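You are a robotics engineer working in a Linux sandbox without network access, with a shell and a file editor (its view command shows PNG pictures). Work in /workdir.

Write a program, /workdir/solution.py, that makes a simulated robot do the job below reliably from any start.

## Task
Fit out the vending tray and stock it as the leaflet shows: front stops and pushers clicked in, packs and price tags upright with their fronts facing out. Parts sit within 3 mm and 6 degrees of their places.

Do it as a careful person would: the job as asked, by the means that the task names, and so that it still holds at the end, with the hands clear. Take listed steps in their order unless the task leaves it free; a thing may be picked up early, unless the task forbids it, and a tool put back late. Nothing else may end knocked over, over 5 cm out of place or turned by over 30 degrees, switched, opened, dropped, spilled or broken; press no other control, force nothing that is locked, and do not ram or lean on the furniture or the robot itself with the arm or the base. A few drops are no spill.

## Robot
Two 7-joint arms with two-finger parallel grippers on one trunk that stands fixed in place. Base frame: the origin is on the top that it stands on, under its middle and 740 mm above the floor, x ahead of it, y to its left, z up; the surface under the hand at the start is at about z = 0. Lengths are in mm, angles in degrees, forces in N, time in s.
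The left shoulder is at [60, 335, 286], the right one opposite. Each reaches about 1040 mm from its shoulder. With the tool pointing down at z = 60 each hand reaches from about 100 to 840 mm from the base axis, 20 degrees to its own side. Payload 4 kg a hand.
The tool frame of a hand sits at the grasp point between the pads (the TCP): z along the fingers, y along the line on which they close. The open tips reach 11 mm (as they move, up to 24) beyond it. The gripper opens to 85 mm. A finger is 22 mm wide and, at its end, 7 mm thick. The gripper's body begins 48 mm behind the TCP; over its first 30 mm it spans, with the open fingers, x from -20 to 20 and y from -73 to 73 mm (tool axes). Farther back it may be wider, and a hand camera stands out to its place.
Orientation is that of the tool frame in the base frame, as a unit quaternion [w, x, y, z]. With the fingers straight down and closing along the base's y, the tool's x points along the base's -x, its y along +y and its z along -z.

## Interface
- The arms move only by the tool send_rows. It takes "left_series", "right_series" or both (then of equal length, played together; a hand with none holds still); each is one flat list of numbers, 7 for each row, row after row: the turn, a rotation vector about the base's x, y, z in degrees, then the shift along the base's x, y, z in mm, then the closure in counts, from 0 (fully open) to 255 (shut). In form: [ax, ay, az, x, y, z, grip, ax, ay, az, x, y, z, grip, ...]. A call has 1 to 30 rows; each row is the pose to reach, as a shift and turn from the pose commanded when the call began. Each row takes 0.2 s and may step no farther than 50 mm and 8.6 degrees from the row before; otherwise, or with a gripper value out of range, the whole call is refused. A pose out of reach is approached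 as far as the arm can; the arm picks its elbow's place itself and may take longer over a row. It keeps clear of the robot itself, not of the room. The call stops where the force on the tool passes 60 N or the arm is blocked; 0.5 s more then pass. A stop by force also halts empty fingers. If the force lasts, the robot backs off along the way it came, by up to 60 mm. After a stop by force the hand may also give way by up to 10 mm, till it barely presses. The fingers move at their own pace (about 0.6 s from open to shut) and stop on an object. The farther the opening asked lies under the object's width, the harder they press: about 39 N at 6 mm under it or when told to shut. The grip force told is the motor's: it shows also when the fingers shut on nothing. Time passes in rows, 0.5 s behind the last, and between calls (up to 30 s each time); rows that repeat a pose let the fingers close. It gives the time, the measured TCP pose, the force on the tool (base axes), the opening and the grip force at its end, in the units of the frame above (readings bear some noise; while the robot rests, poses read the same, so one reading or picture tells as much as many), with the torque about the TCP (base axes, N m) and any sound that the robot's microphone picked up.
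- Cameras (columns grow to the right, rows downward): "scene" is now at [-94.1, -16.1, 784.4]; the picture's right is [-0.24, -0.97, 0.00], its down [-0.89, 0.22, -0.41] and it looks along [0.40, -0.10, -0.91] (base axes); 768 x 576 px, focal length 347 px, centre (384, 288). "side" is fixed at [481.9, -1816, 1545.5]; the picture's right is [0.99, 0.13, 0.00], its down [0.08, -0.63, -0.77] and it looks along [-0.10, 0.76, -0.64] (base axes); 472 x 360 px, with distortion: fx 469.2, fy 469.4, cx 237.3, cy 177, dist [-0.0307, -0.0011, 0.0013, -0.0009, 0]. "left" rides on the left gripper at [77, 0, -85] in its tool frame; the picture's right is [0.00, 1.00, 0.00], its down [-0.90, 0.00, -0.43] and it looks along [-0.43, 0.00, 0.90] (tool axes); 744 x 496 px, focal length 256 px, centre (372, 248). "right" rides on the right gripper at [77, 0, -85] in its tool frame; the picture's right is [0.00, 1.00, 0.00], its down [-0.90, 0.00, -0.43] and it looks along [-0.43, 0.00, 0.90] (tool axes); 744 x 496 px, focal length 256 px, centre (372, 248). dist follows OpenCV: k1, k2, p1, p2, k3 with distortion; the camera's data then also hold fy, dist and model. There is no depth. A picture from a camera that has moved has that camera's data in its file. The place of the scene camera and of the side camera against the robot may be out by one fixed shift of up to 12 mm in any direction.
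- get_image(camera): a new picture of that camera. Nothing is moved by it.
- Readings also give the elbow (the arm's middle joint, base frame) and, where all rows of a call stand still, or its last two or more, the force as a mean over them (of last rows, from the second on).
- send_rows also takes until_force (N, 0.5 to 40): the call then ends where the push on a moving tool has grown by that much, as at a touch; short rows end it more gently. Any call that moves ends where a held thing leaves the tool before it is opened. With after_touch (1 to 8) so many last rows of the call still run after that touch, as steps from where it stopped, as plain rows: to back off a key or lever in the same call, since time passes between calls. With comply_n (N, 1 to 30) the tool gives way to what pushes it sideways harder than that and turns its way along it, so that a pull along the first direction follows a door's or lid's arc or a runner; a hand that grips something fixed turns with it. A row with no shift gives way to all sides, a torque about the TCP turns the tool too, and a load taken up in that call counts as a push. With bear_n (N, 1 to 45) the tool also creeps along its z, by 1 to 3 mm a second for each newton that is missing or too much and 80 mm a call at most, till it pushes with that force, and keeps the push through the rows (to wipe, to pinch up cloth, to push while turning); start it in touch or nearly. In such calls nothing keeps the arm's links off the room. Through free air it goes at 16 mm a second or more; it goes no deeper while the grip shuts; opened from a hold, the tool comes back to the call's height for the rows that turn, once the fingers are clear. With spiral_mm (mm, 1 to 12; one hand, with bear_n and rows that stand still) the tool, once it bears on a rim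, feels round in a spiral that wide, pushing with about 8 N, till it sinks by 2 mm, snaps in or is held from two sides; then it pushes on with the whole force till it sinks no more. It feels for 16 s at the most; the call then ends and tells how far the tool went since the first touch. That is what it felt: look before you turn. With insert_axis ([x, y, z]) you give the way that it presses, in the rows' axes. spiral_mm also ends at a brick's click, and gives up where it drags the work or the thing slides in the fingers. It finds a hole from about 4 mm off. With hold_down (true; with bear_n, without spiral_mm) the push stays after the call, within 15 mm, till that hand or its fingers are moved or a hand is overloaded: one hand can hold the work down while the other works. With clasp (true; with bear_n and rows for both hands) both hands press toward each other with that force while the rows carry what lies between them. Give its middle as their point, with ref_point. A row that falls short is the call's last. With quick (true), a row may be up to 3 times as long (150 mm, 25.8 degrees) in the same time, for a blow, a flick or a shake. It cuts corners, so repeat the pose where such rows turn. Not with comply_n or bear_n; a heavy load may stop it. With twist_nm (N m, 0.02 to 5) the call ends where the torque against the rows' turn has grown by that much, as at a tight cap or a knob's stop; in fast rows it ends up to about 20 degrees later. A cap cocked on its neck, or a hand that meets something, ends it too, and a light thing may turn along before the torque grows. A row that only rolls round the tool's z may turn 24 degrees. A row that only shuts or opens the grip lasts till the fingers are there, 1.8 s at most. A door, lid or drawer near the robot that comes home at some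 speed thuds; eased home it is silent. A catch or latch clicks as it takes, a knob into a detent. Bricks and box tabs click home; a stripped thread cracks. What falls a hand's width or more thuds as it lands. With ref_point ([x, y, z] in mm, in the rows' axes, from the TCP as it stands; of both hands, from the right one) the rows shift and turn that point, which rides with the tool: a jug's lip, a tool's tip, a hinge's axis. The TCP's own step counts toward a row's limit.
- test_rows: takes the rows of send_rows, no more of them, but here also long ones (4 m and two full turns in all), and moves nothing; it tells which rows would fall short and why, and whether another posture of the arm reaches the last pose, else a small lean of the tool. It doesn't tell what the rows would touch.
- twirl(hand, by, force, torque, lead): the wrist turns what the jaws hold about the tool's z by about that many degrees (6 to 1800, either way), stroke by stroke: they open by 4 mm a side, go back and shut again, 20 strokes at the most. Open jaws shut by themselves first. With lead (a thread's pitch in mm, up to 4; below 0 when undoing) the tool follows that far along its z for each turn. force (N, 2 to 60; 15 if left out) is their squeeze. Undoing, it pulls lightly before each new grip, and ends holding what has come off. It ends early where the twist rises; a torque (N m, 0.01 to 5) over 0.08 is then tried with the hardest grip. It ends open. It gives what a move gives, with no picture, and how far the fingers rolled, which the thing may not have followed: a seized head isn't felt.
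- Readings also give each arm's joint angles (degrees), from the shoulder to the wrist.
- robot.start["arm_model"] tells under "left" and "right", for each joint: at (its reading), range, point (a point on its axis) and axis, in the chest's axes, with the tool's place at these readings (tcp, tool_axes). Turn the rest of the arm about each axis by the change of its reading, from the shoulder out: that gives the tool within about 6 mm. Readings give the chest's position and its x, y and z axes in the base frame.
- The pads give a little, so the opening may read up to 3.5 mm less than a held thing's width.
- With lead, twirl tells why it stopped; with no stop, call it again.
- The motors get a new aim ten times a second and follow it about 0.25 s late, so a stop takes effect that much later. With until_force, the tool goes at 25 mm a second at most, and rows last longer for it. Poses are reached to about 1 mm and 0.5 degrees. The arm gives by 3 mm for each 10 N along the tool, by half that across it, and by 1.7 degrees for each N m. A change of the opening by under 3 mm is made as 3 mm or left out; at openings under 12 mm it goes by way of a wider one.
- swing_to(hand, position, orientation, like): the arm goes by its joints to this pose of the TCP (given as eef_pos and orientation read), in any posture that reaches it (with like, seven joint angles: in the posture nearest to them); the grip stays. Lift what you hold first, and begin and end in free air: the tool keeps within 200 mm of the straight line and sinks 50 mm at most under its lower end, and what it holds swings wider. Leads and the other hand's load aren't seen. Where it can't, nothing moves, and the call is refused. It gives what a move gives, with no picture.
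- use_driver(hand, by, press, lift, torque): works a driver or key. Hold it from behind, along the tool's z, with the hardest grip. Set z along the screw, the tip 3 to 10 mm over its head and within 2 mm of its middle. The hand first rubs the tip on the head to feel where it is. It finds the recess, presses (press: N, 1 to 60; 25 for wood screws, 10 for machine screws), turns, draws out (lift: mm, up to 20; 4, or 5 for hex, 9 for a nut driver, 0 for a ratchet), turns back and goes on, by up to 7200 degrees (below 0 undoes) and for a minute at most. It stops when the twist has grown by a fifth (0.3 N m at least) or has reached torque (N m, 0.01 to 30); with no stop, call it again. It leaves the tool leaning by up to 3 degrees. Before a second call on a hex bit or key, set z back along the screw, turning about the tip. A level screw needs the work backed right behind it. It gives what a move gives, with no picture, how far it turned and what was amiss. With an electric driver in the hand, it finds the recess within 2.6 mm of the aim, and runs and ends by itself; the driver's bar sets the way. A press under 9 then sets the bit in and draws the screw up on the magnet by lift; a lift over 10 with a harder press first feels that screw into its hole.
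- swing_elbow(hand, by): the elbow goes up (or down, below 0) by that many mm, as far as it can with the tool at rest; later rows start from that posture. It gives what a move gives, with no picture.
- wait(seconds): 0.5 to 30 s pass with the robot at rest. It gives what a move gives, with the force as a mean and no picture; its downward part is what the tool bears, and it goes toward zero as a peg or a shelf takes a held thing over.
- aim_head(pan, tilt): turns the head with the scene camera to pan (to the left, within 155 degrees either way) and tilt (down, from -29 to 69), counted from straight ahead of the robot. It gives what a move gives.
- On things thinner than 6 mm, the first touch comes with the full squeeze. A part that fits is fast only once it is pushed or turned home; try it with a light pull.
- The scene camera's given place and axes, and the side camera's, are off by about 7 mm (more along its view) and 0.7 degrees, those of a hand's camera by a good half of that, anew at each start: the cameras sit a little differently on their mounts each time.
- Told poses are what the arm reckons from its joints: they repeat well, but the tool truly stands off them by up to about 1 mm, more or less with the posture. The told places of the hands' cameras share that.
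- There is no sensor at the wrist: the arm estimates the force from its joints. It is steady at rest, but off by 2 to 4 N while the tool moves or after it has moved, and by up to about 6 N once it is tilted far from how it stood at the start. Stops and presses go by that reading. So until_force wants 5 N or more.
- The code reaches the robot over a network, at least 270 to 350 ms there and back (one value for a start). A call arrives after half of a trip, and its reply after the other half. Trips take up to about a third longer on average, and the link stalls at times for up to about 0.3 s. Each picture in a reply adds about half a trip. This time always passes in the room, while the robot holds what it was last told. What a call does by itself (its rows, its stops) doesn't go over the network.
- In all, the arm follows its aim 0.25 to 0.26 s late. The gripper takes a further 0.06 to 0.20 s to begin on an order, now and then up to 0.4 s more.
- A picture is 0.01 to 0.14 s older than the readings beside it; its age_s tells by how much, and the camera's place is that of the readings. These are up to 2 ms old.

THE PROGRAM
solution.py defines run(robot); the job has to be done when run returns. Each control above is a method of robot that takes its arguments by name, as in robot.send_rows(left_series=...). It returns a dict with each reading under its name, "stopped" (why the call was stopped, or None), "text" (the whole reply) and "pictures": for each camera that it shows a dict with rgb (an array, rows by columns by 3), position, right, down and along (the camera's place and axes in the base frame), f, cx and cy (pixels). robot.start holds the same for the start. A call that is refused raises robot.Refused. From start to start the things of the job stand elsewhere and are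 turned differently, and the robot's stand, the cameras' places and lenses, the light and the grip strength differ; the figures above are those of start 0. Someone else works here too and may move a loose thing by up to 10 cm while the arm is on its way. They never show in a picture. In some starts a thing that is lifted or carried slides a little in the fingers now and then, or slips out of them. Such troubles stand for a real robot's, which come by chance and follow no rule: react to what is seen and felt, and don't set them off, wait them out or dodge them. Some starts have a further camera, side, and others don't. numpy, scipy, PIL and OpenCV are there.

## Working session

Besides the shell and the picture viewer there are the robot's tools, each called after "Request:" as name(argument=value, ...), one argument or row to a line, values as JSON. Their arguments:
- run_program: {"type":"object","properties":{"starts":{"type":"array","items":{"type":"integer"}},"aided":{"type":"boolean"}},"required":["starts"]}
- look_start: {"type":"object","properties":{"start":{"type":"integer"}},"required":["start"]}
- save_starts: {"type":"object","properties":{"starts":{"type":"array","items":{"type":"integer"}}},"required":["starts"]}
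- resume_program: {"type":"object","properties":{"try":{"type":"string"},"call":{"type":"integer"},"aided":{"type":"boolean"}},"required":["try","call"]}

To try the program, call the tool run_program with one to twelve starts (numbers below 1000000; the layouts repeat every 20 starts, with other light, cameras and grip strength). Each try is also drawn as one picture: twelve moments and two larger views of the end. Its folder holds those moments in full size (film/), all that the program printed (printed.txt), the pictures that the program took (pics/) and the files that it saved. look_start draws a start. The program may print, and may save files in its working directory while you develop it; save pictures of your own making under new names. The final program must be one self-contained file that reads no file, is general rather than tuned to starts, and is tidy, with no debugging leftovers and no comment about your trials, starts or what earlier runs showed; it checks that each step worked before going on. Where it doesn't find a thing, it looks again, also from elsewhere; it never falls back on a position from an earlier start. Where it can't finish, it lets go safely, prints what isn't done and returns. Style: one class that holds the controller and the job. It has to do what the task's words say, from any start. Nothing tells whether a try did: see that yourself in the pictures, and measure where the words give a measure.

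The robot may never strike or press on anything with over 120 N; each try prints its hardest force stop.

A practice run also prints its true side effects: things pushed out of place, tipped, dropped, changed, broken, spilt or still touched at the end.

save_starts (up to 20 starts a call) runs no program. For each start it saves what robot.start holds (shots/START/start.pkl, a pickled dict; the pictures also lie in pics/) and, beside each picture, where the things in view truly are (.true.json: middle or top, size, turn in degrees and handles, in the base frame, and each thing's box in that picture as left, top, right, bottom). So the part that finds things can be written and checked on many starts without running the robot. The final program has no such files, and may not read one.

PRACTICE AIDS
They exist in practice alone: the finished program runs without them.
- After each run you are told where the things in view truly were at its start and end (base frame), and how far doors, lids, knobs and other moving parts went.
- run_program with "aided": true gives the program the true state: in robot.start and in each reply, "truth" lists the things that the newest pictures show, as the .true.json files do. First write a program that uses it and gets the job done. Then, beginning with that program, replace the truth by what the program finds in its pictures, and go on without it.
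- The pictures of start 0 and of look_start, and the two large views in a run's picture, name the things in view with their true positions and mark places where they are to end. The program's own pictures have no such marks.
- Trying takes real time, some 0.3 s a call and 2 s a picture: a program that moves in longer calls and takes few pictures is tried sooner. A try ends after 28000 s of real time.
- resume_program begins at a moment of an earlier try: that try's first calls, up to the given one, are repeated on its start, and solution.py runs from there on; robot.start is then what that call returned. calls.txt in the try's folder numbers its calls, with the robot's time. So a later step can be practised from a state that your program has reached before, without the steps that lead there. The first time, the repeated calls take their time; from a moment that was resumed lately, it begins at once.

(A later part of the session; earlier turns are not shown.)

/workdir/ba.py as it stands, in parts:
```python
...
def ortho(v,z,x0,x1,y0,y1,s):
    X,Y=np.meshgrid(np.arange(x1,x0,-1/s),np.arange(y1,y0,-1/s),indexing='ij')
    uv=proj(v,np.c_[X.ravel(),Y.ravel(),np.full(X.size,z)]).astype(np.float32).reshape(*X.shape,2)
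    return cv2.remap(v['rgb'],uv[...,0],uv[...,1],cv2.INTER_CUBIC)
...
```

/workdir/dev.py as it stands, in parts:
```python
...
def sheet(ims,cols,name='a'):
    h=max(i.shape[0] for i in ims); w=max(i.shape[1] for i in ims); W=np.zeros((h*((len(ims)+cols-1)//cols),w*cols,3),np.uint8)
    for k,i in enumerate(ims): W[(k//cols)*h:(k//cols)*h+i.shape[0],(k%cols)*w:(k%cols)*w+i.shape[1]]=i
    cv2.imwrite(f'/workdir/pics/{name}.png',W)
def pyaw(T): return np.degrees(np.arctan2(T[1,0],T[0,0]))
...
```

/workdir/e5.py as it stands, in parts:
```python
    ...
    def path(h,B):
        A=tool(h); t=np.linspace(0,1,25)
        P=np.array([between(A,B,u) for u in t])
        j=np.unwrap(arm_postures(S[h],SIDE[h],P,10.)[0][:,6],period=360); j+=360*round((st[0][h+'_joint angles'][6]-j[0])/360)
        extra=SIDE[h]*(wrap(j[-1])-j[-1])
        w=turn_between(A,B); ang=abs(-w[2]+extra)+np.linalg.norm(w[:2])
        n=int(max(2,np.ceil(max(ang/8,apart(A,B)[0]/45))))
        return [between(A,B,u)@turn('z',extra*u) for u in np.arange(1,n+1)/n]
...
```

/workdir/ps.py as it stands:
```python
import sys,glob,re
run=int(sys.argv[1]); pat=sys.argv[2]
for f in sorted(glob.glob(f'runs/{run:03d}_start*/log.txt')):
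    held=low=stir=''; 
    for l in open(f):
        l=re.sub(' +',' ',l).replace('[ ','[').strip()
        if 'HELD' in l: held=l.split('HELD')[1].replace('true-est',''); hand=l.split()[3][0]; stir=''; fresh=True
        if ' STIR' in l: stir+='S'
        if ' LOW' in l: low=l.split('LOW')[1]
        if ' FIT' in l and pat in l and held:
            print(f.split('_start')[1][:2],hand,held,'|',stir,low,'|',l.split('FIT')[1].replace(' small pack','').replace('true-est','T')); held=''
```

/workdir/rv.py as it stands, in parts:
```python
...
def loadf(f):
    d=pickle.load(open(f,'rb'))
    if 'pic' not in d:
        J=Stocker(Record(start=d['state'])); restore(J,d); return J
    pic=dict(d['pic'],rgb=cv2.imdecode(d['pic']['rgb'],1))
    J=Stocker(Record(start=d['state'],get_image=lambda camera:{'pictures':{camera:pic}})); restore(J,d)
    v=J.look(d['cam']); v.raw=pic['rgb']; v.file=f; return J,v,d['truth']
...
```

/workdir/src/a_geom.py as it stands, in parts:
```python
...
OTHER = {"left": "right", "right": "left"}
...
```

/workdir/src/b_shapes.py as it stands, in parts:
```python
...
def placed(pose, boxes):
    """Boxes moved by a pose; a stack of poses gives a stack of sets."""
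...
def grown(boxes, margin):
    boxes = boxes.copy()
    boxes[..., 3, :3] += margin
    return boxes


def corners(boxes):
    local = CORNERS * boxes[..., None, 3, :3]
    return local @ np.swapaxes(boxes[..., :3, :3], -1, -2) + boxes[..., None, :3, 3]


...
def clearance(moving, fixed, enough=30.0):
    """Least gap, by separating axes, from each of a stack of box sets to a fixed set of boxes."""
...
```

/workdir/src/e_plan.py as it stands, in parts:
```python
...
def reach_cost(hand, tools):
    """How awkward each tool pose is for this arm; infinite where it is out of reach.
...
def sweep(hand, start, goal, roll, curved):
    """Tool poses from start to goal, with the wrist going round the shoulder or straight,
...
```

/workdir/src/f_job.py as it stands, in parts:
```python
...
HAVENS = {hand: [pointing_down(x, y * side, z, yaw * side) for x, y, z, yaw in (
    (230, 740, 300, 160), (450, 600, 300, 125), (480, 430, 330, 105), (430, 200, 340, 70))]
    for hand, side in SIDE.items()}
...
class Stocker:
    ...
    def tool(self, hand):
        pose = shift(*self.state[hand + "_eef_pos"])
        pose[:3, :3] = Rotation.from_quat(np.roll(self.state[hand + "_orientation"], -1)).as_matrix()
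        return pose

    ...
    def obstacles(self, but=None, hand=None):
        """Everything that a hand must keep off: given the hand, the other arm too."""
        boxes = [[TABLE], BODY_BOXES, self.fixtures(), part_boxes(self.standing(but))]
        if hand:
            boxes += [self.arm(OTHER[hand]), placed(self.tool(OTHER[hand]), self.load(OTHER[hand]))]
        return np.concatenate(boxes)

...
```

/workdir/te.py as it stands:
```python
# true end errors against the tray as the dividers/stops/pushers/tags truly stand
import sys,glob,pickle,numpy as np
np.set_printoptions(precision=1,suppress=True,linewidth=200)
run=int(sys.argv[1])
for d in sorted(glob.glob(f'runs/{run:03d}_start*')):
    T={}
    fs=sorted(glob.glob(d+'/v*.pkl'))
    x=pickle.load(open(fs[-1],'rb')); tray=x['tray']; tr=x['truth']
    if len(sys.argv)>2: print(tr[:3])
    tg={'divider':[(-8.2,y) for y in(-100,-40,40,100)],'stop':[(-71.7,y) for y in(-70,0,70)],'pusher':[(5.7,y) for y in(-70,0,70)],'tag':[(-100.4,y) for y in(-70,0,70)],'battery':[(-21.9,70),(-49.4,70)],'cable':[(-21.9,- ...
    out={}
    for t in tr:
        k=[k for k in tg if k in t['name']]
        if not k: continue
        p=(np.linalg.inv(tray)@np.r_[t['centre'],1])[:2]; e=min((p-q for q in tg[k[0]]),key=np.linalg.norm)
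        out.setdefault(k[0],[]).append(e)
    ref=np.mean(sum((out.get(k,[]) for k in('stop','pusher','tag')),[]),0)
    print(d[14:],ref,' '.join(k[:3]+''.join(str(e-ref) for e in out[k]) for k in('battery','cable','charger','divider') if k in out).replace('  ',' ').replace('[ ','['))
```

```bash
cd /workdir; sed -n '432,460p' runs/013_start23/log.txt | sed 's/  */ /g' | cut -c1-150; echo; sed -n '735,768p' runs/013_start23/log.txt | sed 's/  */ /g' | cut -c1-150
```

```text
 614.6 r 1 [279.1 275.7 109.7] e [ 0.3 -0.1 -0.4][-0.1 0.1 0.3] F [ 1.1 -0.5 2.2] g 18.1 0.1
 618.0 r 13 9 [278.2 275.4 58.6] e [-0.6 -0.4 -0.5][-0.2 0.2 -0.3] F [-0.1 -1.5 2.2] g 18.1 0.1
 619.6 r 2 [278.3 275.5 58.9] e [-0.5 -0.3 -0.2][-0.1 0.1 -0.3] F [ 0.2 -1.6 2.4] g 4.0 39.9
 621.1 r 3 [278.3 275.6 104.3] e [0. 0.1 0.4][ 0. 0.2 -0. ] F [-0.3 -0.7 0.3] g 4.0 39.5
 625.3 r 16 [ 280.5 -151.7 118.1] e [-0.7 -0.5 -0.8][ 0.2 0.2 -0.1] F [ 1.9 -0.6 2.6] g 4.0 39.5
 625.3 look 46 right call 242 [-12 35 -72 130 47 48 -1] HELD true-est [ 1.1 0.2 -4.2] yaw -0 tilt 0
 625.3 tray [-0.9 1.5 0. ][0. 0. 0.1] 
 627.0 r 1 [ 280. -149.7 116.5] e [-0.3 0. -0.4][ 0.2 0.2 -0.2] F [ 0.7 -0.5 2.1] g 4.0 39.8
 629.6 r 9 8 [ 279.8 -149.8 83. ] e [-0.5 -0.1 0.1][ 0.1 -0.2 -0.1] F [ 0.8 -1.2 1.9] g 4.0 39.1
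 631.4 r 12 7 STOP row 5 (right hand): the force on the tool changed by as much as [ 280.2 -150. 80.1] e [-0.1 -0.3 14.2][ 0.1 -0.2 -0.2] F [ 1. -2.1 
 633.4 r 6 [ 279.9 -149.4 77.2] e [ 0.7 -0.3 0.6][-0.2 0.1 0.3] F [ 1.5 -2.3 1.1] g 4.0 39.9
 634.5 r 1 [ 279.8 -149.6 77.1] e [-0.1 -0.2 -0.1][-0.1 0.1 0.3] F [ 1. -2. 1.1] g 4.0 40.1
 634.5 STIR True [-0.1 -0.3 9.2] -> [-0.5 0.1 6.2] 3s
 636.0 r 8 7 STOP row 3 (right hand): the force on the tool changed by as much as [ 279.9 -149.5 77. ] e [ 0. -0.1 11.1][-0.1 0.2 0.3] F [ 0.1 -0.8 2.
 638.0 r 6 [ 279.9 -149. 76.7] e [ 1. -0.4 3.2][-0.3 -0.2 -0.3] F [-1. -4.4 10. ] g 4.0 39.6
 640.1 r 6 [ 280.7 -149.4 76.9] e [-1.1 -0.6 3.4][-0.3 0.3 -0.2] F [-3.9 -3.5 12. ] g 4.0 40.1
 642.1 r 6 [ 279.1 -149.3 76.7] e [1.6 1.1 3.2][-0.1 -0.4 -0.2] F [ 2.2 -1.5 8.1] g 4.0 40.1
 644.2 r 6 [ 280.7 -150. 76.8] e [-2.1 -0. 3.3][-0.1 0.2 -0.2] F [-4.7 -1.8 12. ] g 4.0 40.1
 646.2 r 6 [ 279.3 -148.5 76.6] e [ 1.2 -1.8 3.1][-0.6 -0.4 -0.3] F [ 1.2 -3.8 10.1] g 4.0 40.4
 648.3 r 6 [ 279. -150.5 76.6] e [0.9 2.2 3.1][ 0.3 -0.3 -0.1] F [-0.7 1.5 10.3] g 4.0 39.8
 650.3 r 6 [ 281. -150. 76.9] e [-2.8 0.2 3.4][-0. 0.3 -0.2] F [-6.7 -0.5 11.1] g 4.0 39.6
 652.3 r 6 [ 280.2 -148.2 76.8] e [ 0.3 -3. 3.3][-1. -0.2 -0.5] F [-1.4 -8.3 11.4] g 4.0 39.4
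 653.6 r 2 [ 280.3 -149.6 77. ] e [ 0.4 -0.1 0. ][ 0. 0. -0.2] F [-0.7 -0.8 2.2] g 4.0 40.2
 653.6 STIR False [-0.4 0.2 6.1] -> [-0. 0.1 6.1] 18s
 653.6 LOW [-0. 0.1 6.1]
 653.6 !! seat the pusher does not go into its place
 653.6 == fill ['orange pusher at x 6, y 0'] call 257
 653.6 - free_hands
 656.6 r 11 14 [ 280.2 -149.8 127.4] e [-0.1 -0.2 0.4][-0.1 0.1 0. ] F [ 0.8 -1.3 -0.2] g 4.0 40.4

 994.0 note teal small pack [ 224.4 -462.7 37. ] t0 m0.84 sh1.00 L11 true-est [ 0.6 -0.3 0. ] yaw 0 tilt 0
 994.0 plan right -0.4 [ 320.3 -519.2 72.1] lean 0 open 64 cpu 0.6
 996.6 r 1 [ 319.9 -519.9 127.3] e [-0.4 -0.7 0.2][0. 0.2 0. ] F [-0.1 -1.3 3.8] g 63.6 0.1
 996.6 look 75 right call 414 [-86 43 -76 123 51 58 41]
 996.6 note purple small pack [ 320.5 -519. 37. ] t0 m0.86 sh1.00 L5 true-est [-0.5 -1. -0. ] yaw 0 tilt 0
 996.6 note red large pack [ 442.8 -494.4 53.2] t1 m0.79 sh1.00 L7 true-est [ 0.2 -1.6 -0.2] yaw -0 tilt 0
 996.6 note teal small pack [ 321.4 -376.7 37. ] t0 m0.73 sh1.00 L7 true-est [ 0.6 -0.3 -0. ] yaw -0 tilt 0
 996.6 note teal small pack [ 224.7 -462.5 36.9] t0 m0.84 sh1.00 L14 true-est [ 0.3 -0.5 0.1] yaw 0 tilt 0
 996.6 plan right -0.4 [ 320.5 -519. 72.1] lean 0 open 64 cpu 0.6
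 999.1 r 1 [ 319.8 -518.5 122.8] e [-0.7 0.5 -0.3][0.1 0.1 0. ] F [0. 0.2 3.2] g 63.6 0.0
1002.5 r 13 9 [ 320.8 -519.2 71.6] e [ 0.3 -0.2 -0.5][ 0.1 0.1 -0.2] F [-0.2 -2.2 4.1] g 63.6 0.0
1004.0 r 2 [ 320.8 -519.4 71.9] e [ 0.3 -0.4 -0.2][-0. 0. -0.2] F [-0.7 -2.1 4.5] g 50.0 17.0
1005.4 r 3 [ 320.8 -519.4 116.8] e [ 0. 0. -0.1][0.1 0.1 0. ] F [1. 0.2 0.4] g 50.0 17.0
1011.0 r 22 [235.7 -82.1 166. ] e [-0.5 -0.7 0.1][ 0.2 -0.2 -0.3] F [ 1.9 -0.5 0.6] g 50.0 17.3
1011.0 look 76 right call 420 [ -2 43 -89 123 49 66 69] HELD true-est [ 0.3 -0. -6.1] yaw 0 tilt 0
1011.0 tray [-0. 1.2 0. ][ 0. 0. -0.] 
1012.6 r 1 [236.2 -80.1 163.3] e [-0.1 0.1 -0.6][ 0.2 -0.3 -0.2] F [ 1.3 -0.8 0.6] g 50.0 17.5
1013.7 r 1 8 [236.2 -79.9 162.1] e [-0.1 0.3 0.2][ 0.2 -0.3 -0.2] F [ 1. -0.3 1.1] g 50.0 16.9
1019.8 r 28 7 STOP row 26 (right hand): the force on the tool changed by as much as [236.1 -81. 89.9] e [-0.2 -0.8 11. ][ 0.1 -0.2 -0.2] F [ 0. -0.6 4
1021.8 r 6 [236.6 -80. 89.7] e [1.5 0.1 3.3][-0. 0.1 -0. ] F [ 0.4 -3.9 11.9] g 50.0 17.1
1023.9 r 6 [237.1 -79.9 89.9] e [-0.9 0.4 3.5][0.1 0.5 0.2] F [-2.4 -2.3 8.7] g 50.0 17.2
1025.9 r 6 [235.9 -78.6 90. ] e [2.2 3.3 3.6][0.1 0. 0.1] F [3.1 0.5 9.5] g 50.0 17.2
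1027.9 r 6 [238. -81.1 89.8] e [-1. 0.4 3.4][-0. 0.3 0.3] F [-3.8 -3. 10.8] g 50.0 17.3
1030.0 r 6 [236.7 -77.2 89.8] e [2.4 1. 3.4][ 0. -0.3 -0. ] F [ 4.4 -1.5 9.9] g 50.0 17.1
1032.0 r 6 [234.5 -80.7 89.7] e [0.2 3.5 3.3][-0. 0.2 0.3] F [-1.2 2.2 9.1] g 50.0 17.5
1034.1 r 6 [239.5 -81. 89.6] e [-0.5 0.7 3.2][-0.1 0.2 0.3] F [-2.2 -3.8 11.7] g 50.0 17.5
1036.2 r 6 [238.5 -76.4 89.6] e [2.4 0.3 3.2][-0.1 -0.2 -0. ] F [ 3.1 -3. 10.7] g 50.0 17.8
1037.4 r 2 [236.6 -80.3 89.7] e [ 0.5 0.7 -0.2][-0.2 0.1 0.2] F [0.8 0.5 3.2] g 50.0 16.7
1037.4 STIR False [-0.2 -0.8 6. ] -> [ 0.3 -0.1 5.8] 18s
1037.4 LOW [ 0.3 -0.1 5.8]
1037.4 !! seat the small pack does not go into its place
1037.4 == fill ['purple small pack at x -49, y 70'] call 432
1037.4 - free_hands
1040.3 r 10 14 [236.5 -79.6 140.1] e [-0.1 0.7 0.4][-0.1 0.1 -0. ] F [ 0.6 -1. -1.5] g 50.0 17.0
```

```bash
cd /workdir; sed -n '415,456p' runs/013_start33/log.txt | sed 's/  */ /g' | cut -c1-150; echo; sed -n '545,600p' runs/013_start33/log.txt | sed 's/  */ /g' | cut -c1-150; grep HELD runs/013_start37/log.txt | awk '$1>470 && $1<500' | cut -c1-150
```

```text
 531.1 look 46 left call 219 [ 2 14 4 135 -2 31 89]
 531.1 note orange pusher [336.4 337.7 25. ] t0 m0.97 sh1.00 L82 true-est [-0.4 -0.7 0. ] yaw -1 tilt 0
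 531.1 plan left 0.1 [325.9 336.8 59.1] lean 0 open 18 cpu 0.9
 534.8 l 1 [325.6 337.4 110.1] e [-0.3 0.6 0. ][0.2 0.1 0.2] F [2.1 0. 0.8] g 17.9 0.1
 538.2 l 13 9 [325.4 336.6 58.7] e [-0.5 -0.2 -0.4][0.2 0.1 0.2] F [0.7 0.7 1.3] g 17.9 0.1
 539.9 l 2 [325.6 336.6 58.9] e [-0.3 -0.2 -0.2][0.2 0. 0.2] F [0.8 0.3 1.3] g 4.0 39.9
 541.4 l 3 [325.9 337.1 104.2] e [0.3 0.5 0.3][ 0. 0. -0.] F [ 0.5 -0.1 -0.7] g 4.0 40.4
 544.0 !! send the pusher left the hand
 544.0 == fill ['orange pusher at x 6, y 0'] call 224
 544.0 - free_hands
 544.0 - search
 544.0 - view_of
 546.0 l 5 [390.5 162.2 215.6] e [0.5 0.1 0.6][-0.1 -0.3 -0.3] F [ 0.9 -0.9 -0.7] g 84.8 0.0
 546.0 look 47 left call 226 [ 19 15 -10 108 3 57 90]
 546.0 note orange pusher [419.7 248.1 24.1] t90 m0.66 sh1.00 L55 true-est [-4.7 -2.1 5.9] yaw -12 tilt 74
 546.0 plan right 7.2 handed [ 314.1 -451.2 31.8] lean 15 open 54 cpu 0.2
 546.0 plan left 7.0 handed [426.8 256.6 57. ] lean 30 open 18 cpu 0.8
 546.0 plan left 0.2 [422.6 258.3 53.2] lean 0 open 18 cpu 0.3
 553.3 l 15 [426.8 256. 145.2] e [ 0. -0.6 0.2][-0.2 0.1 -0.1] F [ 0.8 -0.5 1.6] g 17.6 0.0
 553.3 look 48 left call 228 [24 42 17 86 -5 83 15]
 553.3 note orange pusher [371.2 267. 24.1] t90 m0.57 sh1.00 L70 
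 553.3 plan left 6.8 handed [372.3 255.4 53.2] lean 0 open 18 cpu 1.1
 557.7 l 6 [372.1 254.8 145.2] e [-0.2 -0.6 0.2][ 0. 0.1 -0. ] F [0.4 1.2 0.8] g 17.6 0.1
 557.7 look 49 left call 230 [ 27 16 17 123 -7 42 14]
 557.7 note orange pusher [412.2 247.6 24.1] t90 m0.68 sh1.00 L68 true-est [ 2.8 -1.6 5.9] yaw -1 tilt 74
 557.7 plan left 6.8 handed [420.5 254.8 55.5] lean 15 open 18 cpu 1.0
 561.7 l 5 [420.5 255. 144.5] e [ 0. 0.2 -0.5][ 0.2 -0.2 0.3] F [-0.6 -0.1 -0.1] g 17.6 0.1
 561.7 look 50 left call 232 [ 26 30 15 102 -2 63 22]
 561.7 note orange pusher [412.4 247. 24.1] t90 m0.77 sh1.00 L71 true-est [ 2.6 -1. 5.9] yaw 0 tilt 74
 561.7 plan left 6.4 handed [420.8 254.1 55.5] lean 15 open 18 cpu 0.8
 564.6 l 1 [420.5 253.7 110.4] e [-0.3 -0.4 -0.1][ 0.2 0.1 -0.1] F [0. 0.6 1.8] g 17.6 0.1
 564.6 look 51 left call 234 [ 26 33 15 104 -3 58 23]
 564.6 note orange pusher [412.5 247.1 24.1] t90 m0.78 sh1.00 L82 true-est [ 2.5 -1.1 5.9] yaw 0 tilt 74
 564.6 plan left 6.4 handed [420.9 254.1 55.5] lean 15 open 18 cpu 0.7
 567.2 l 1 [420.9 254.1 106.4] e [-0. -0. -0.1][ 0.2 -0. -0.2] F [ 0.3 -0.9 1.1] g 17.6 0.0
 570.7 l 13 9 [421.1 254.6 55.4] e [ 0.2 0.5 -0.1][ 0.2 -0. -0.2] F [1.5 0.3 2.3] g 17.6 0.0
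 572.2 l 2 [422.3 254.5 57.3] e [1.4 0.4 1.8][ 0.1 -0.2 0.4] F [ 1.7 -0.4 5. ] g 6.0 41.3
 574.0 l 2 [422.1 254.5 57.2] e [1.2 0.4 1.7][ 0.1 -0.2 0.4] F [ 0.7 -0.6 0.9] g 17.9 0.0
 574.0 !! pick the fingers closed to 6.0 mm on a pusher 4 mm wide
 574.0 == fill ['orange pusher at x 6, y 0'] call 238
 574.0 - free_hands
 577.2 l 11 14 [422. 254.5 107.7] e [-0.1 0. 0.5][-0. -0.1 -0. ] F [-0.6 -1.1 0.1] g 17.9 0.1

 736.2 r 6 [ 332. -115.2 77.8] e [-0.1 -3.5 3.2][-0.8 0. -0.1] F [-3.5 -3.8 8.5] g 4.0 39.8
 737.5 r 2 [ 332. -116.4 78.1] e [-0.1 -0.4 0. ][0.1 0.3 0.2] F [-2.7 0.5 1.5] g 4.0 39.5
 737.5 STIR False [ 0.8 -0.2 4.3] -> [ 0.7 -0.6 4.3] 18s
 737.5 LOW [ 0.7 -0.6 4.3]
 737.5 - press
 738.9 r 2 [ 331.8 -116. 77.9] e [-0.3 0. 5.2][-0.3 0. 0.1] F [-3.7 0.4 13.1] g 4.0 39.4
 740.2 r 2 [ 331.8 -115.6 78. ] e [-0.3 0.4 8.6][-0.4 0. 0.1] F [-4.6 0.3 19.4] g 4.0 40.0
 741.4 r 2 [ 331.8 -113.3 76. ] e [-0.3 2.7 10.3][-0.4 -0.1 0. ] F [-6.4 2.6 25. ] g 4.0 39.5
 742.7 r 2 [ 331.8 -110.7 73.6] e [-0.3 5.3 12.1][ 0.1 -0.1 0.3] F [-6.5 6.3 28.2] g 4.0 40.1
 743.8 r 1 [ 332.1 -111. 74.5] e [ 0.3 -0.3 0.9][0.2 0.2 0.2] F [-2.4 0.3 1.8] g 4.0 39.4
 745.5 r 2 [ 332.4 -110.9 74.3] e [ 0.6 -0.2 0.7][0.2 0.2 0.2] F [-0.3 -0.3 -0.3] g 12.0 0.0
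 747.2 r 4 [ 333.4 -111.3 119.2] e [ 1. -0.4 -0.1][-0.1 -0.1 0. ] F [-0.5 -0.3 0.8] g 12.0 0.1
 748.5 r 2 [ 379. -112.2 139.1] e [ 0.6 -1. -0. ][ 0.1 0.2 -0. ] F [-1. -0.4 -0.9] g 12.0 0.0
 748.5 look 58 right call 314 [ 22 33 -31 103 29 64 23]
 748.5 tray [ 0.4 -0. 0. ][0. 0. 0.1] 
 748.5 FIT orange pusher m0.85 sh0.80 L74 [-0.5 -1.1 0. ] 0.5 true-est [-1.2 0.4 1. ] yaw 0 tilt 0
 748.5 - thumb_in
 750.7 r 2 [ 331.1 -116. 101.3] e [-0.2 -0.2 0.2][0.2 0.2 0.2] F [-0.6 0.3 0.3] g 0.0 35.4
 754.1 r 14 7 STOP row 12 (right hand): the force on the tool changed by as much as [ 331.3 -115.6 89.2] e [0. 0.2 8.1][0.2 0.2 0.2] F [-1.1 1. 2.1] g
 754.1 - press
 755.4 r 2 [ 331.3 -114.9 88.5] e [0. 0.7 4.7][ 0.2 -0.1 0. ] F [-2.4 1.4 13. ] g 0.0 34.4
 756.7 r 2 [ 331.5 -113.7 87.7] e [0.2 1.9 7.5][ 0.3 -0.2 0. ] F [-3.4 1.8 20.5] g 0.0 33.4
 758.0 r 2 [ 331.7 -113.6 87.6] e [ 0.4 2. 10.9][ 0.5 -0.3 0. ] F [-4.5 1.8 27.3] g 0.0 33.7
 759.3 r 2 [ 332. -113.4 87.6] e [ 0.7 2.2 14.4][ 0.4 -0.2 0. ] F [-6.2 0.3 37.7] g 0.0 34.2
 760.4 r 1 [ 332. -113.3 87.6] e [ 0.7 2.3 16.4][ 0.4 -0.2 0. ] F [-7. -0.5 42.6] g 0.0 34.0
 761.5 r 1 [ 331.9 -113.3 87.6] e [ 0.6 2.3 19.3][ 0.4 -0.4 0.1] F [-8. -1.5 49.9] g 0.0 33.9
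 762.6 r 1 [ 331.9 -113.3 87.6] e [ 0.6 2.3 22.1][ 0.5 -0.3 0. ] F [-8.6 -2.4 55. ] g 0.0 33.7
 763.6 r 1 [ 331.3 -113.9 89. ] e [-0.6 -0.6 1.4][0. 0. 0.] F [-2.8 0.4 6.3] g 0.0 34.0
 764.9 r 2 [ 331.5 -115.9 116. ] e [ 0.2 -0.1 -0.1][ 0.2 -0.2 -0.3] F [0.2 0.4 0.4] g 0.0 34.9
 764.9 !! thumb_in the pusher does not click in
 764.9 == fill ['orange pusher at x 6, y -70'] call 325
 764.9 - free_hands
 767.9 r 10 14 [ 331.7 -116.3 165.7] e [ 0.2 -0.4 -0.3][ 0. 0. -0.] F [-0.9 -0.1 0.9] g 0.0 35.1
 767.9 - search
 767.9 - move_aside
 767.9 plan right 0.2 [ 332. -115.4 71.1] lean 0 open 18 cpu 1.3
 770.5 r 2 [ 332. -115.5 144.6] e [ 0. -0.1 -0.4][-0.2 -0. 0. ] F [-1.1 0.8 -0.3] g 17.9 0.1
 770.5 look 59 right call 328 [ 10 23 -37 118 20 45 32]
 770.5 note orange pusher [ 342.1 -121. 37.9] t0 m0.77 sh0.93 L67 true-est [-1.1 1. 0.1] yaw 0 tilt 0
 770.5 note purple price tag [ 463.4 -125.8 20.1] t0 m0.73 sh0.81 L10 true-est [-0.4 0.8 -0.1] yaw 0 tilt 0
 770.5 note teal price tag [463.3 -50.6 20.1] t0 m0.75 sh0.83 L13 true-est [-0.3 0.6 -0.1] yaw 0 tilt 0
 770.5 plan right -0.8 [ 331.6 -120.5 71.1] lean 0 open 18 cpu 1.3
 774.0 r 1 [ 331.4 -121.2 126. ] e [-0.2 -0.7 -0.1][-0.2 0. -0. ] F [-0.4 0.3 0.1] g 17.9 0.2
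 774.0 look 60 right call 330 [ 11 25 -35 120 21 41 28]
 774.0 note orange pusher [ 341.9 -121.7 37. ] t0 m0.82 sh0.91 L72 true-est [-0.9 1.7 1. ] yaw 0 tilt 0
 774.0 note purple price tag [ 463.1 -125.9 20.1] t0 m0.74 sh0.81 L12 true-est [-0.1 0.9 -0.1] yaw -0 tilt 0
 774.0 note teal price tag [463. -50.9 20.1] t0 m0.71 sh0.82 L15 true-est [-0. 0.9 -0.1] yaw 0 tilt 0
 774.0 plan right -0.8 [ 331.4 -121.3 71.1] lean 0 open 18 cpu 1.3
 777.7 r 1 [ 331.5 -120.9 121.7] e [ 0.1 0.4 -0.4][-0.2 0. -0. ] F [-0.6 0. -0.5] g 17.9 0.1
 781.2 r 13 9 [ 331.3 -121.4 71.4] e [-0.1 -0.1 0.3][-0.2 0. -0. ] F [-0.1 0.9 0.3] g 17.9 0.0
 782.9 r 2 [ 331.3 -121.6 71.5] e [-0.1 -0.3 0.4][-0.2 0. -0. ] F [-0.6 0.9 0.5] g 4.0 39.8
 784.7 r 4 [ 331.3 -121.9 116.7] e [ 0. -0.3 0.2][-0. -0. -0.] F [-1.3 0.7 0.5] g 4.0 39.1
 784.7 - put_down
 789.0 r 12 [ 549.6 -281. 104.3] e [ 0.1 -0.6 -0.2][-0.1 -0.2 0.1] F [-0.7 -1.6 -0.1] g 4.0 40.3
 794.3 r 28 7 STOP row 22 (right hand): the force on the tool changed by as much as [ 550.1 -280.2 58. ] e [ 0.6 0.2 23.5][-0.1 -0.2 0.1] F [-1.2 0. -
 796.2 r 2 [ 550.1 -280.2 57.9] e [ 0. 0. -0.1][0. 0. 0.] F [-1. 0. -0.6] g 12.0 0.0
 479.5 look 40 left call 191 [ 41  39 -41 106  33  48  -9] HELD 
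```

```bash
cd /workdir; grep -c thumb_in runs/01[0-3]_start*/log.txt | grep -v ':0'; for f in runs/013_start*/log.txt runs/011_start*/log.txt; do echo -n "$f: "; awk '/- press/{p=1;m=0;next} p&&/ F \[/{s=$0; sub(/.* F \[/,"",s); split(s,a,/\]/); n=split(a[1],b," "); g=a[2]; split(g,c," "); if(b[3]>m)m=b[3]; if($0~/snap/){printf "%.0f(%.0f) ",m,c[3]; p=0}} /OK|!!|FIT/{if(p)printf "X%.0f ",m; p=0}' $f; echo; done
```

```text
runs/013_start33/log.txt:2
runs/013_start2/log.txt: 28(35) 21(35) 25(36) 34(36) 24(37) 23(36) 
runs/013_start20/log.txt: 20(45) 13(45) 17(45) 24(45) 16(46) 25(46) 
runs/013_start23/log.txt: 20(40) 19(39) 18(39) 23(40) 21(40) 33(40) 
runs/013_start25/log.txt: 35(40) 18(40) 22(41) 31(42) 15(42) 20(42) 
runs/013_start26/log.txt: 24(39) 23(40) 28(40) 25(40) 15(41) 32(41) 
runs/013_start28/log.txt: 
runs/013_start30/log.txt: 21(34) 25(34) 16(34) 18(35) 23(35) 29(35) 
runs/013_start32/log.txt: 19(32) 11(32) 25(32) 34(33) 25(33) 33(33) 
runs/013_start33/log.txt: 25(39) 20(38) 25(39) 18(40) 34(40) X28 X55 28(40) 
runs/013_start34/log.txt: 19(32) 27(32) 27(32) 19(33) 27(33) 30(33) 
runs/013_start37/log.txt: 17(31) 27(32) 19(32) 27(33) 33(33) 28(33) 
runs/013_start4/log.txt: 11(36) 26(35) 24(36) 34(37) 26(37) 34(37) 
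runs/011_start0/log.txt: 20(34) 20(34) 18(33) 32(35) 24(35) 28(35) 
runs/011_start1/log.txt: 27(38) 22(38) 24(37) 26(39) 29(39) 26(39) 
runs/011_start10/log.txt: 25(44) 26(44) 26(44) 18(44) 33(44) 34(44) 
runs/011_start13/log.txt: 19(45) 27(46) 19(45) 25(47) 34(47) 25(46) 
runs/011_start2/log.txt: 
runs/011_start4/log.txt: X1 
runs/011_start5/log.txt: 
runs/011_start6/log.txt: 
```

```bash
cd /workdir; export OMP_NUM_THREADS=1; cp -r src src_ctx6; cat > /tmp/a.py <<'E'
import sys; sys.path.insert(0,'/workdir')
from rv import *
def why(J,hand,goal,low):
    load,boxes=J.load(hand),J.obstacles(hand=hand); start=J.tool(hand); roll=J.state[hand+'_joint angles'][6]
    print(start[:3,3],pyaw(start),J.state[hand+'_joint angles'],J.tool(OTHER[hand])[:3,3],J.leaflet[:2,3])
    ends = np.array([clearance(placed(np.array([start, goal]), load), box[None], 6.0) for box in boxes])
    print([(k,boxes[k,:3,3].round(),ends[k]) for k in np.nonzero(ends.min(1)<6)[0]])
    boxes=grown(boxes, ends.min(1, keepdims=True) - 6)
    for level in (120,180,280):
      for c in (0,1):
        poses=sweep(hand,start,goal,roll,c); poses[:, 2, 3] += np.maximum(level - corners(placed(poses, load))[..., 2].min((1, 2)), 0)
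        C=np.array([clearance(placed(poses,load),b[None]) for b in boxes]); k,i=np.unravel_index(C.argmin(),C.shape)
        print(level,c,C.min().round(1),k,len(boxes),boxes[k,:3,3].round(),poses[i,:3,3].round(),pyaw(poses[i]).round(),np.isinf(reach_cost(hand,poses[2:-2])).sum())
J=loadf('/workdir/runs/013_start37/c0271.pkl'); why(J,'left',HAVENS['left'][0],0)
J=loadf('/workdir/runs/013_start37/c0370.pkl'); print(J.shunned[-1][1][:3,3]); why(J,'left',J.shunned[-1][1],1)
E
python3 /tmp/a.py
cat > mv.py <<'E'
# loose things that moved between truth lists while no hand was near
import sys,glob,pickle,numpy as np
for d in sorted(glob.glob(f'runs/{int(sys.argv[1]):03d}_start*')):
    first=None
    for f in sorted(glob.glob(d+'/v*.pkl')):
        x=pickle.load(open(f,'rb'))
        if x['tray'] is None or all(p['pose'] is None for p in x['parts']): continue
        for p in x['parts']:
            pass
    notes={}
    prev=None
    for f in sorted(glob.glob(d+'/v*.pkl')):
        x=pickle.load(open(f,'rb'))
        if prev:
            for a,b in zip(prev['parts'],x['parts']):
                if a['pose'] is not None and not a['hand'] and not b['hand'] and a['place'] is None and b['place'] is None:
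                    if b['pose'] is None: print(d[14:],f[-7:-4],a['shape'],'lost',a['pose'][:2,3].round())
                    elif np.linalg.norm((a['pose']-b['pose'])[:2,3])>12: print(d[14:],f[-7:-4],a['shape'],a['pose'][:2,3].round(),b['pose'][:2,3].round())
        prev=x
E
python3 mv.py 13
```

```text
[279.2   0.1 115.8] -89.51381598915884 [27.8, 33.2, -40.7, 111.2, 29.7, 46.2, 4.5] [ 230.5 -739.5  299.7] [467.44  34.73]
[]
120 0 30.0 0 81 [ 250.    0. -100.] [279.   0. 144.] -90.0 11
120 1 30.0 0 81 [ 250.    0. -100.] [279.   0. 144.] -90.0 0
180 0 30.0 0 81 [ 250.    0. -100.] [279.   0. 204.] -90.0 13
180 1 30.0 0 81 [ 250.    0. -100.] [279.   0. 204.] -90.0 0
280 0 30.0 0 81 [ 250.    0. -100.] [279.   0. 304.] -90.0 17
280 1 30.0 0 81 [ 250.    0. -100.] [279.   0. 304.] -90.0 0
[ 264.38 -310.98  120.1 ]
[ 157.  -256.9  120.3] 30.128566922747602 [79.8, 48.0, -1.2, 67.9, 0.8, 64.2, -111.1] [ 229.5 -740.2  299.5] [467.44  34.73]
[(np.int64(60), array([ 108., -390.,  483.]), array([0.5, 6. ]))]
120 0 3.1 60 80 [ 108. -390.  483.] [ 164. -260.  195.] 15.0 0
120 1 2.9 60 80 [ 108. -390.  483.] [ 163. -261.  195.] 15.0 0
180 0 -2.5 60 80 [ 108. -390.  483.] [ 224. -291.  255.] -120.0 2
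180 1 -5.0 60 80 [ 108. -390.  483.] [ 222. -292.  255.] -120.0 2
280 0 -7.1 60 80 [ 108. -390.  483.] [ 217. -287.  355.] -105.0 23
280 1 -9.3 60 80 [ 108. -390.  483.] [ 211. -287.  355.] -98.0 23
2 066 small pack lost [ 197. -387.]
2 072 small pack lost [ 193. -385.]
2 083 small pack [ 390. -391.] [ 360. -360.]
20 022 divider [360.  51.] [360.  93.]
20 027 pusher [395. 294.] [400. 360.]
20 029 pusher [278. 308.] [320. 440.]
20 069 small pack [ 164. -353.] [ 321. -480.]
23 031 front stop lost [135.  30.]
23 039 front stop [182.  22.] [151.  29.]
23 052 pusher lost [ 143. -498.]
23 074 small pack [ 143. -384.] [ 321. -520.]
26 020 divider lost [398. 193.]
26 023 divider lost [399. 193.]
26 026 divider [368.  72.] [560. 360.]
26 080 small pack lost [ 428. -248.]
28 016 divider lost [398. 259.]
28 031 pusher [436. 444.] [480. 520.]
28 033 pusher [367. 462.] [361. 520.]
28 035 front stop [272. 345.] [560. 320.]
28 057 pusher lost [360. 520.]
28 068 pusher lost [360. 520.]
28 115 pusher lost [360. 520.]
28 118 pusher [376. 525.] [372. 541.]
30 024 divider lost [348. 227.]
33 035 front stop lost [273. 219.]
33 047 pusher lost [337. 338.]
33 061 pusher [ 342. -121.] [ 561. -280.]
34 047 pusher [ 170. -419.] [ 280. -520.]
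37 038 front stop [157. 329.] [361. 521.]
37 071 small pack [ 142. -266.] [ 321. -321.]
37 073 small pack lost [ 320. -321.]
37 083 small pack [232.  67.] [ 400. -280.]
4 047 pusher lost [ 143. -363.]
4 050 pusher lost [ 141. -362.]
4 052 large pack [ 332. -396.] [ 440. -400.]
4 087 large pack lost [248.   4.]
```

```bash
cd /workdir; ls shots | tr '\n' ' '; ls shots/*/pics/*side*.png | wc -l; python3 - <<'E'
import cv2,glob,numpy as np
fs=sorted(glob.glob('/workdir/runs/013_start*/film/*'))
print(fs[:16])
ims=[]
for s in range(20):
    f=glob.glob(f'/workdir/shots/{s}/pics/*side.png')
    if f: ims.append(cv2.resize(cv2.imread(f[0]),(420,320)))
print(len(ims)); ims=ims[:12]; ims+=[ims[0]*0]*(-len(ims)%4)
cv2.imwrite('/workdir/pics/a.png',np.vstack([np.hstack(ims[i:i+4]) for i in range(0,len(ims),4)]))
E
```

```text
0 1 10 11 12 13 14 15 16 17 18 19 2 3 4 5 6 7 8 9 10
['/workdir/runs/013_start2/film/00_0s.png', '/workdir/runs/013_start2/film/01_28s.png', '/workdir/runs/013_start2/film/02_72s.png', '/workdir/runs/013_start2/film/03_134s.png', '/workdir/runs/013_start2/film/04_198s.png', '/workdir/runs/013_start2/film/05_247s.png', '/workdir/runs/013_start2/film/06_343s.png', '/workdir/runs/013_start2/film/07_428s.png', '/workdir/runs/013_start2/film/08_599s.png', '/workdir/runs/013_start2/film/09_742s.png', '/workdir/runs/013_start2/film/10_970s.png', '/workdir/runs/013_start2/film/11_1038s.png', '/workdir/runs/013_start20/film/00_0s.png', '/workdir/runs/013_start20/film/01_33s.png', '/workdir/runs/013_start20/film/02_65s.png', '/workdir/runs/013_start20/film/03_142s.png']
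10
```

View /workdir/pics/a.png

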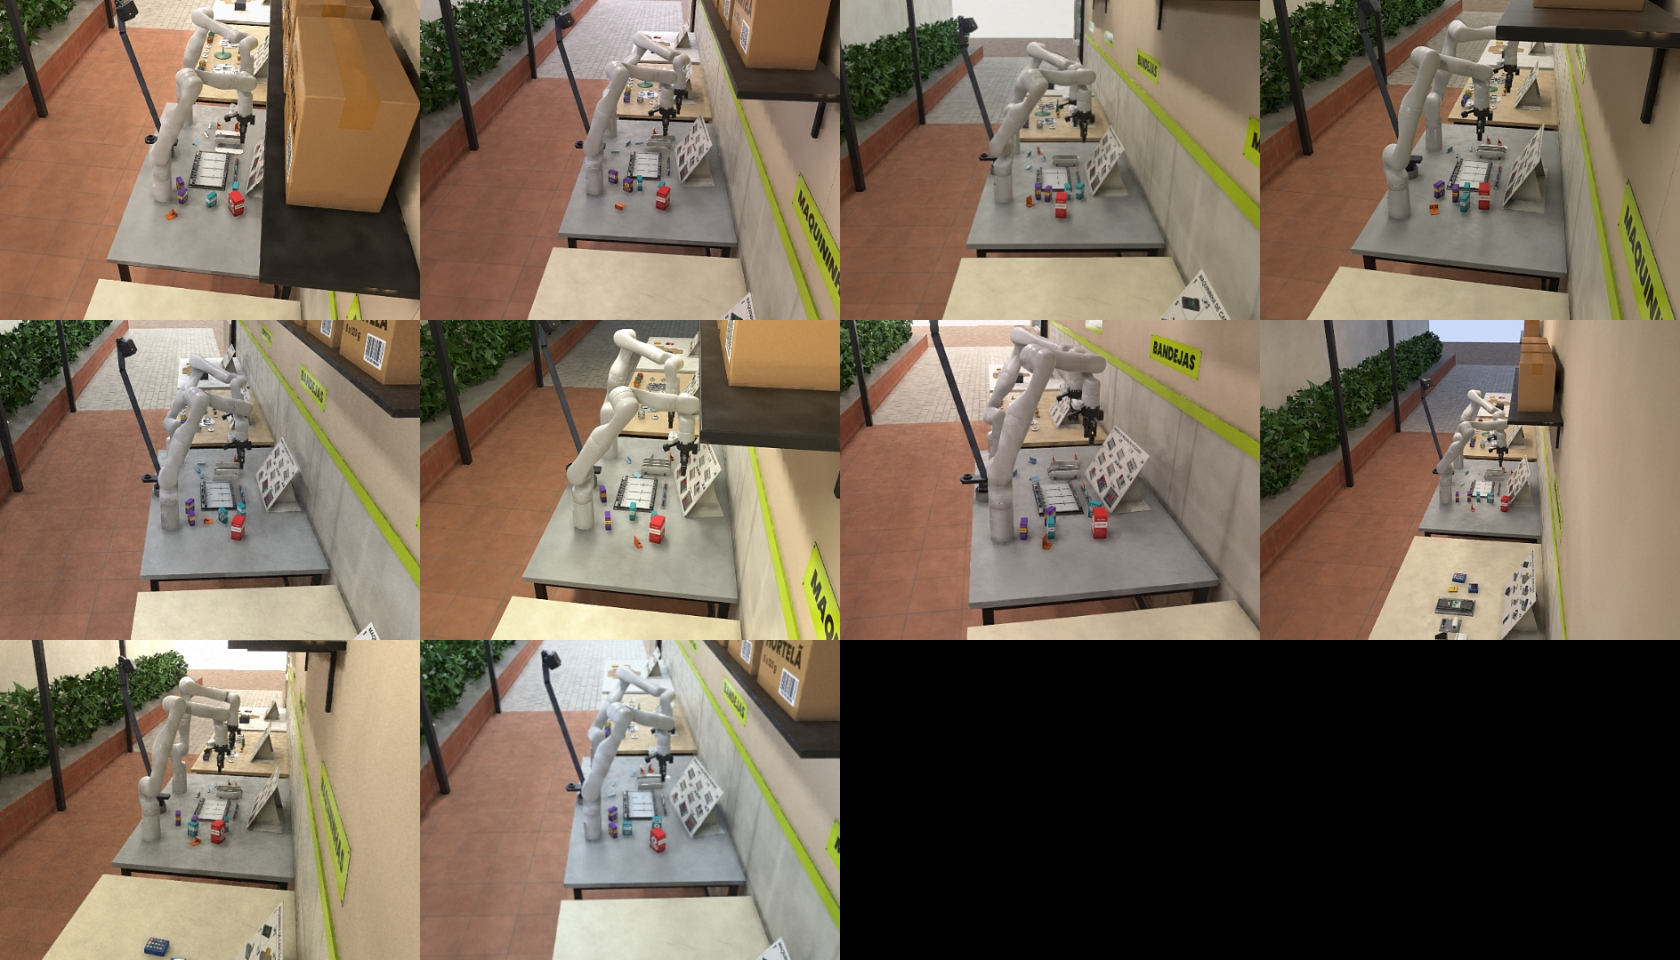

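```bash
cd /workdir; export OMP_NUM_THREADS=1; cat > /tmp/a.py <<'E'
import sys; sys.path.insert(0,'/workdir')
from rv import *
ims=[]
for s in (20,23,26,28,33,37):
    fs=sorted(glob.glob(f'/workdir/runs/013_start{s}/v*.pkl')); tray=pickle.load(open(fs[20],'rb'))['bench']
    J,v,t=loadf(fs[0]); print(s,tray[:2,3],[x['name'] for x in t][:3])
    ims.append(ortho(v,tray,(1,900,-900),(0,650,-550),2,0,s=0.45,gamma=1))
    im=ims[-1]
    for y in (-600,600): cv2.line(im,(int((900-y)*.45),0),(int((900-y)*.45),600),(0,0,255),1)
    for x in (400,-300): cv2.line(im,(0,int((650-x)*.45)),(900,int((650-x)*.45)),(0,0,255),1)
sheet(ims,2)
E
python3 /tmp/a.py
```

```text
20 [ 285.08 -100.78] ['lane divider', 'lane divider', 'lane divider']
23 [ 285.53 -151.38] ['lane divider', 'lane divider', 'lane divider']
26 [336.01 -50.21] ['lane divider', 'lane divider', 'lane divider']
28 [335.48  50.35] ['lane divider', 'lane divider', 'lane divider']
33 [335.35 -50.57] ['lane divider', 'lane divider', 'lane divider']
37 [284.65  -1.  ] ['lane divider', 'lane divider', 'lane divider']
```

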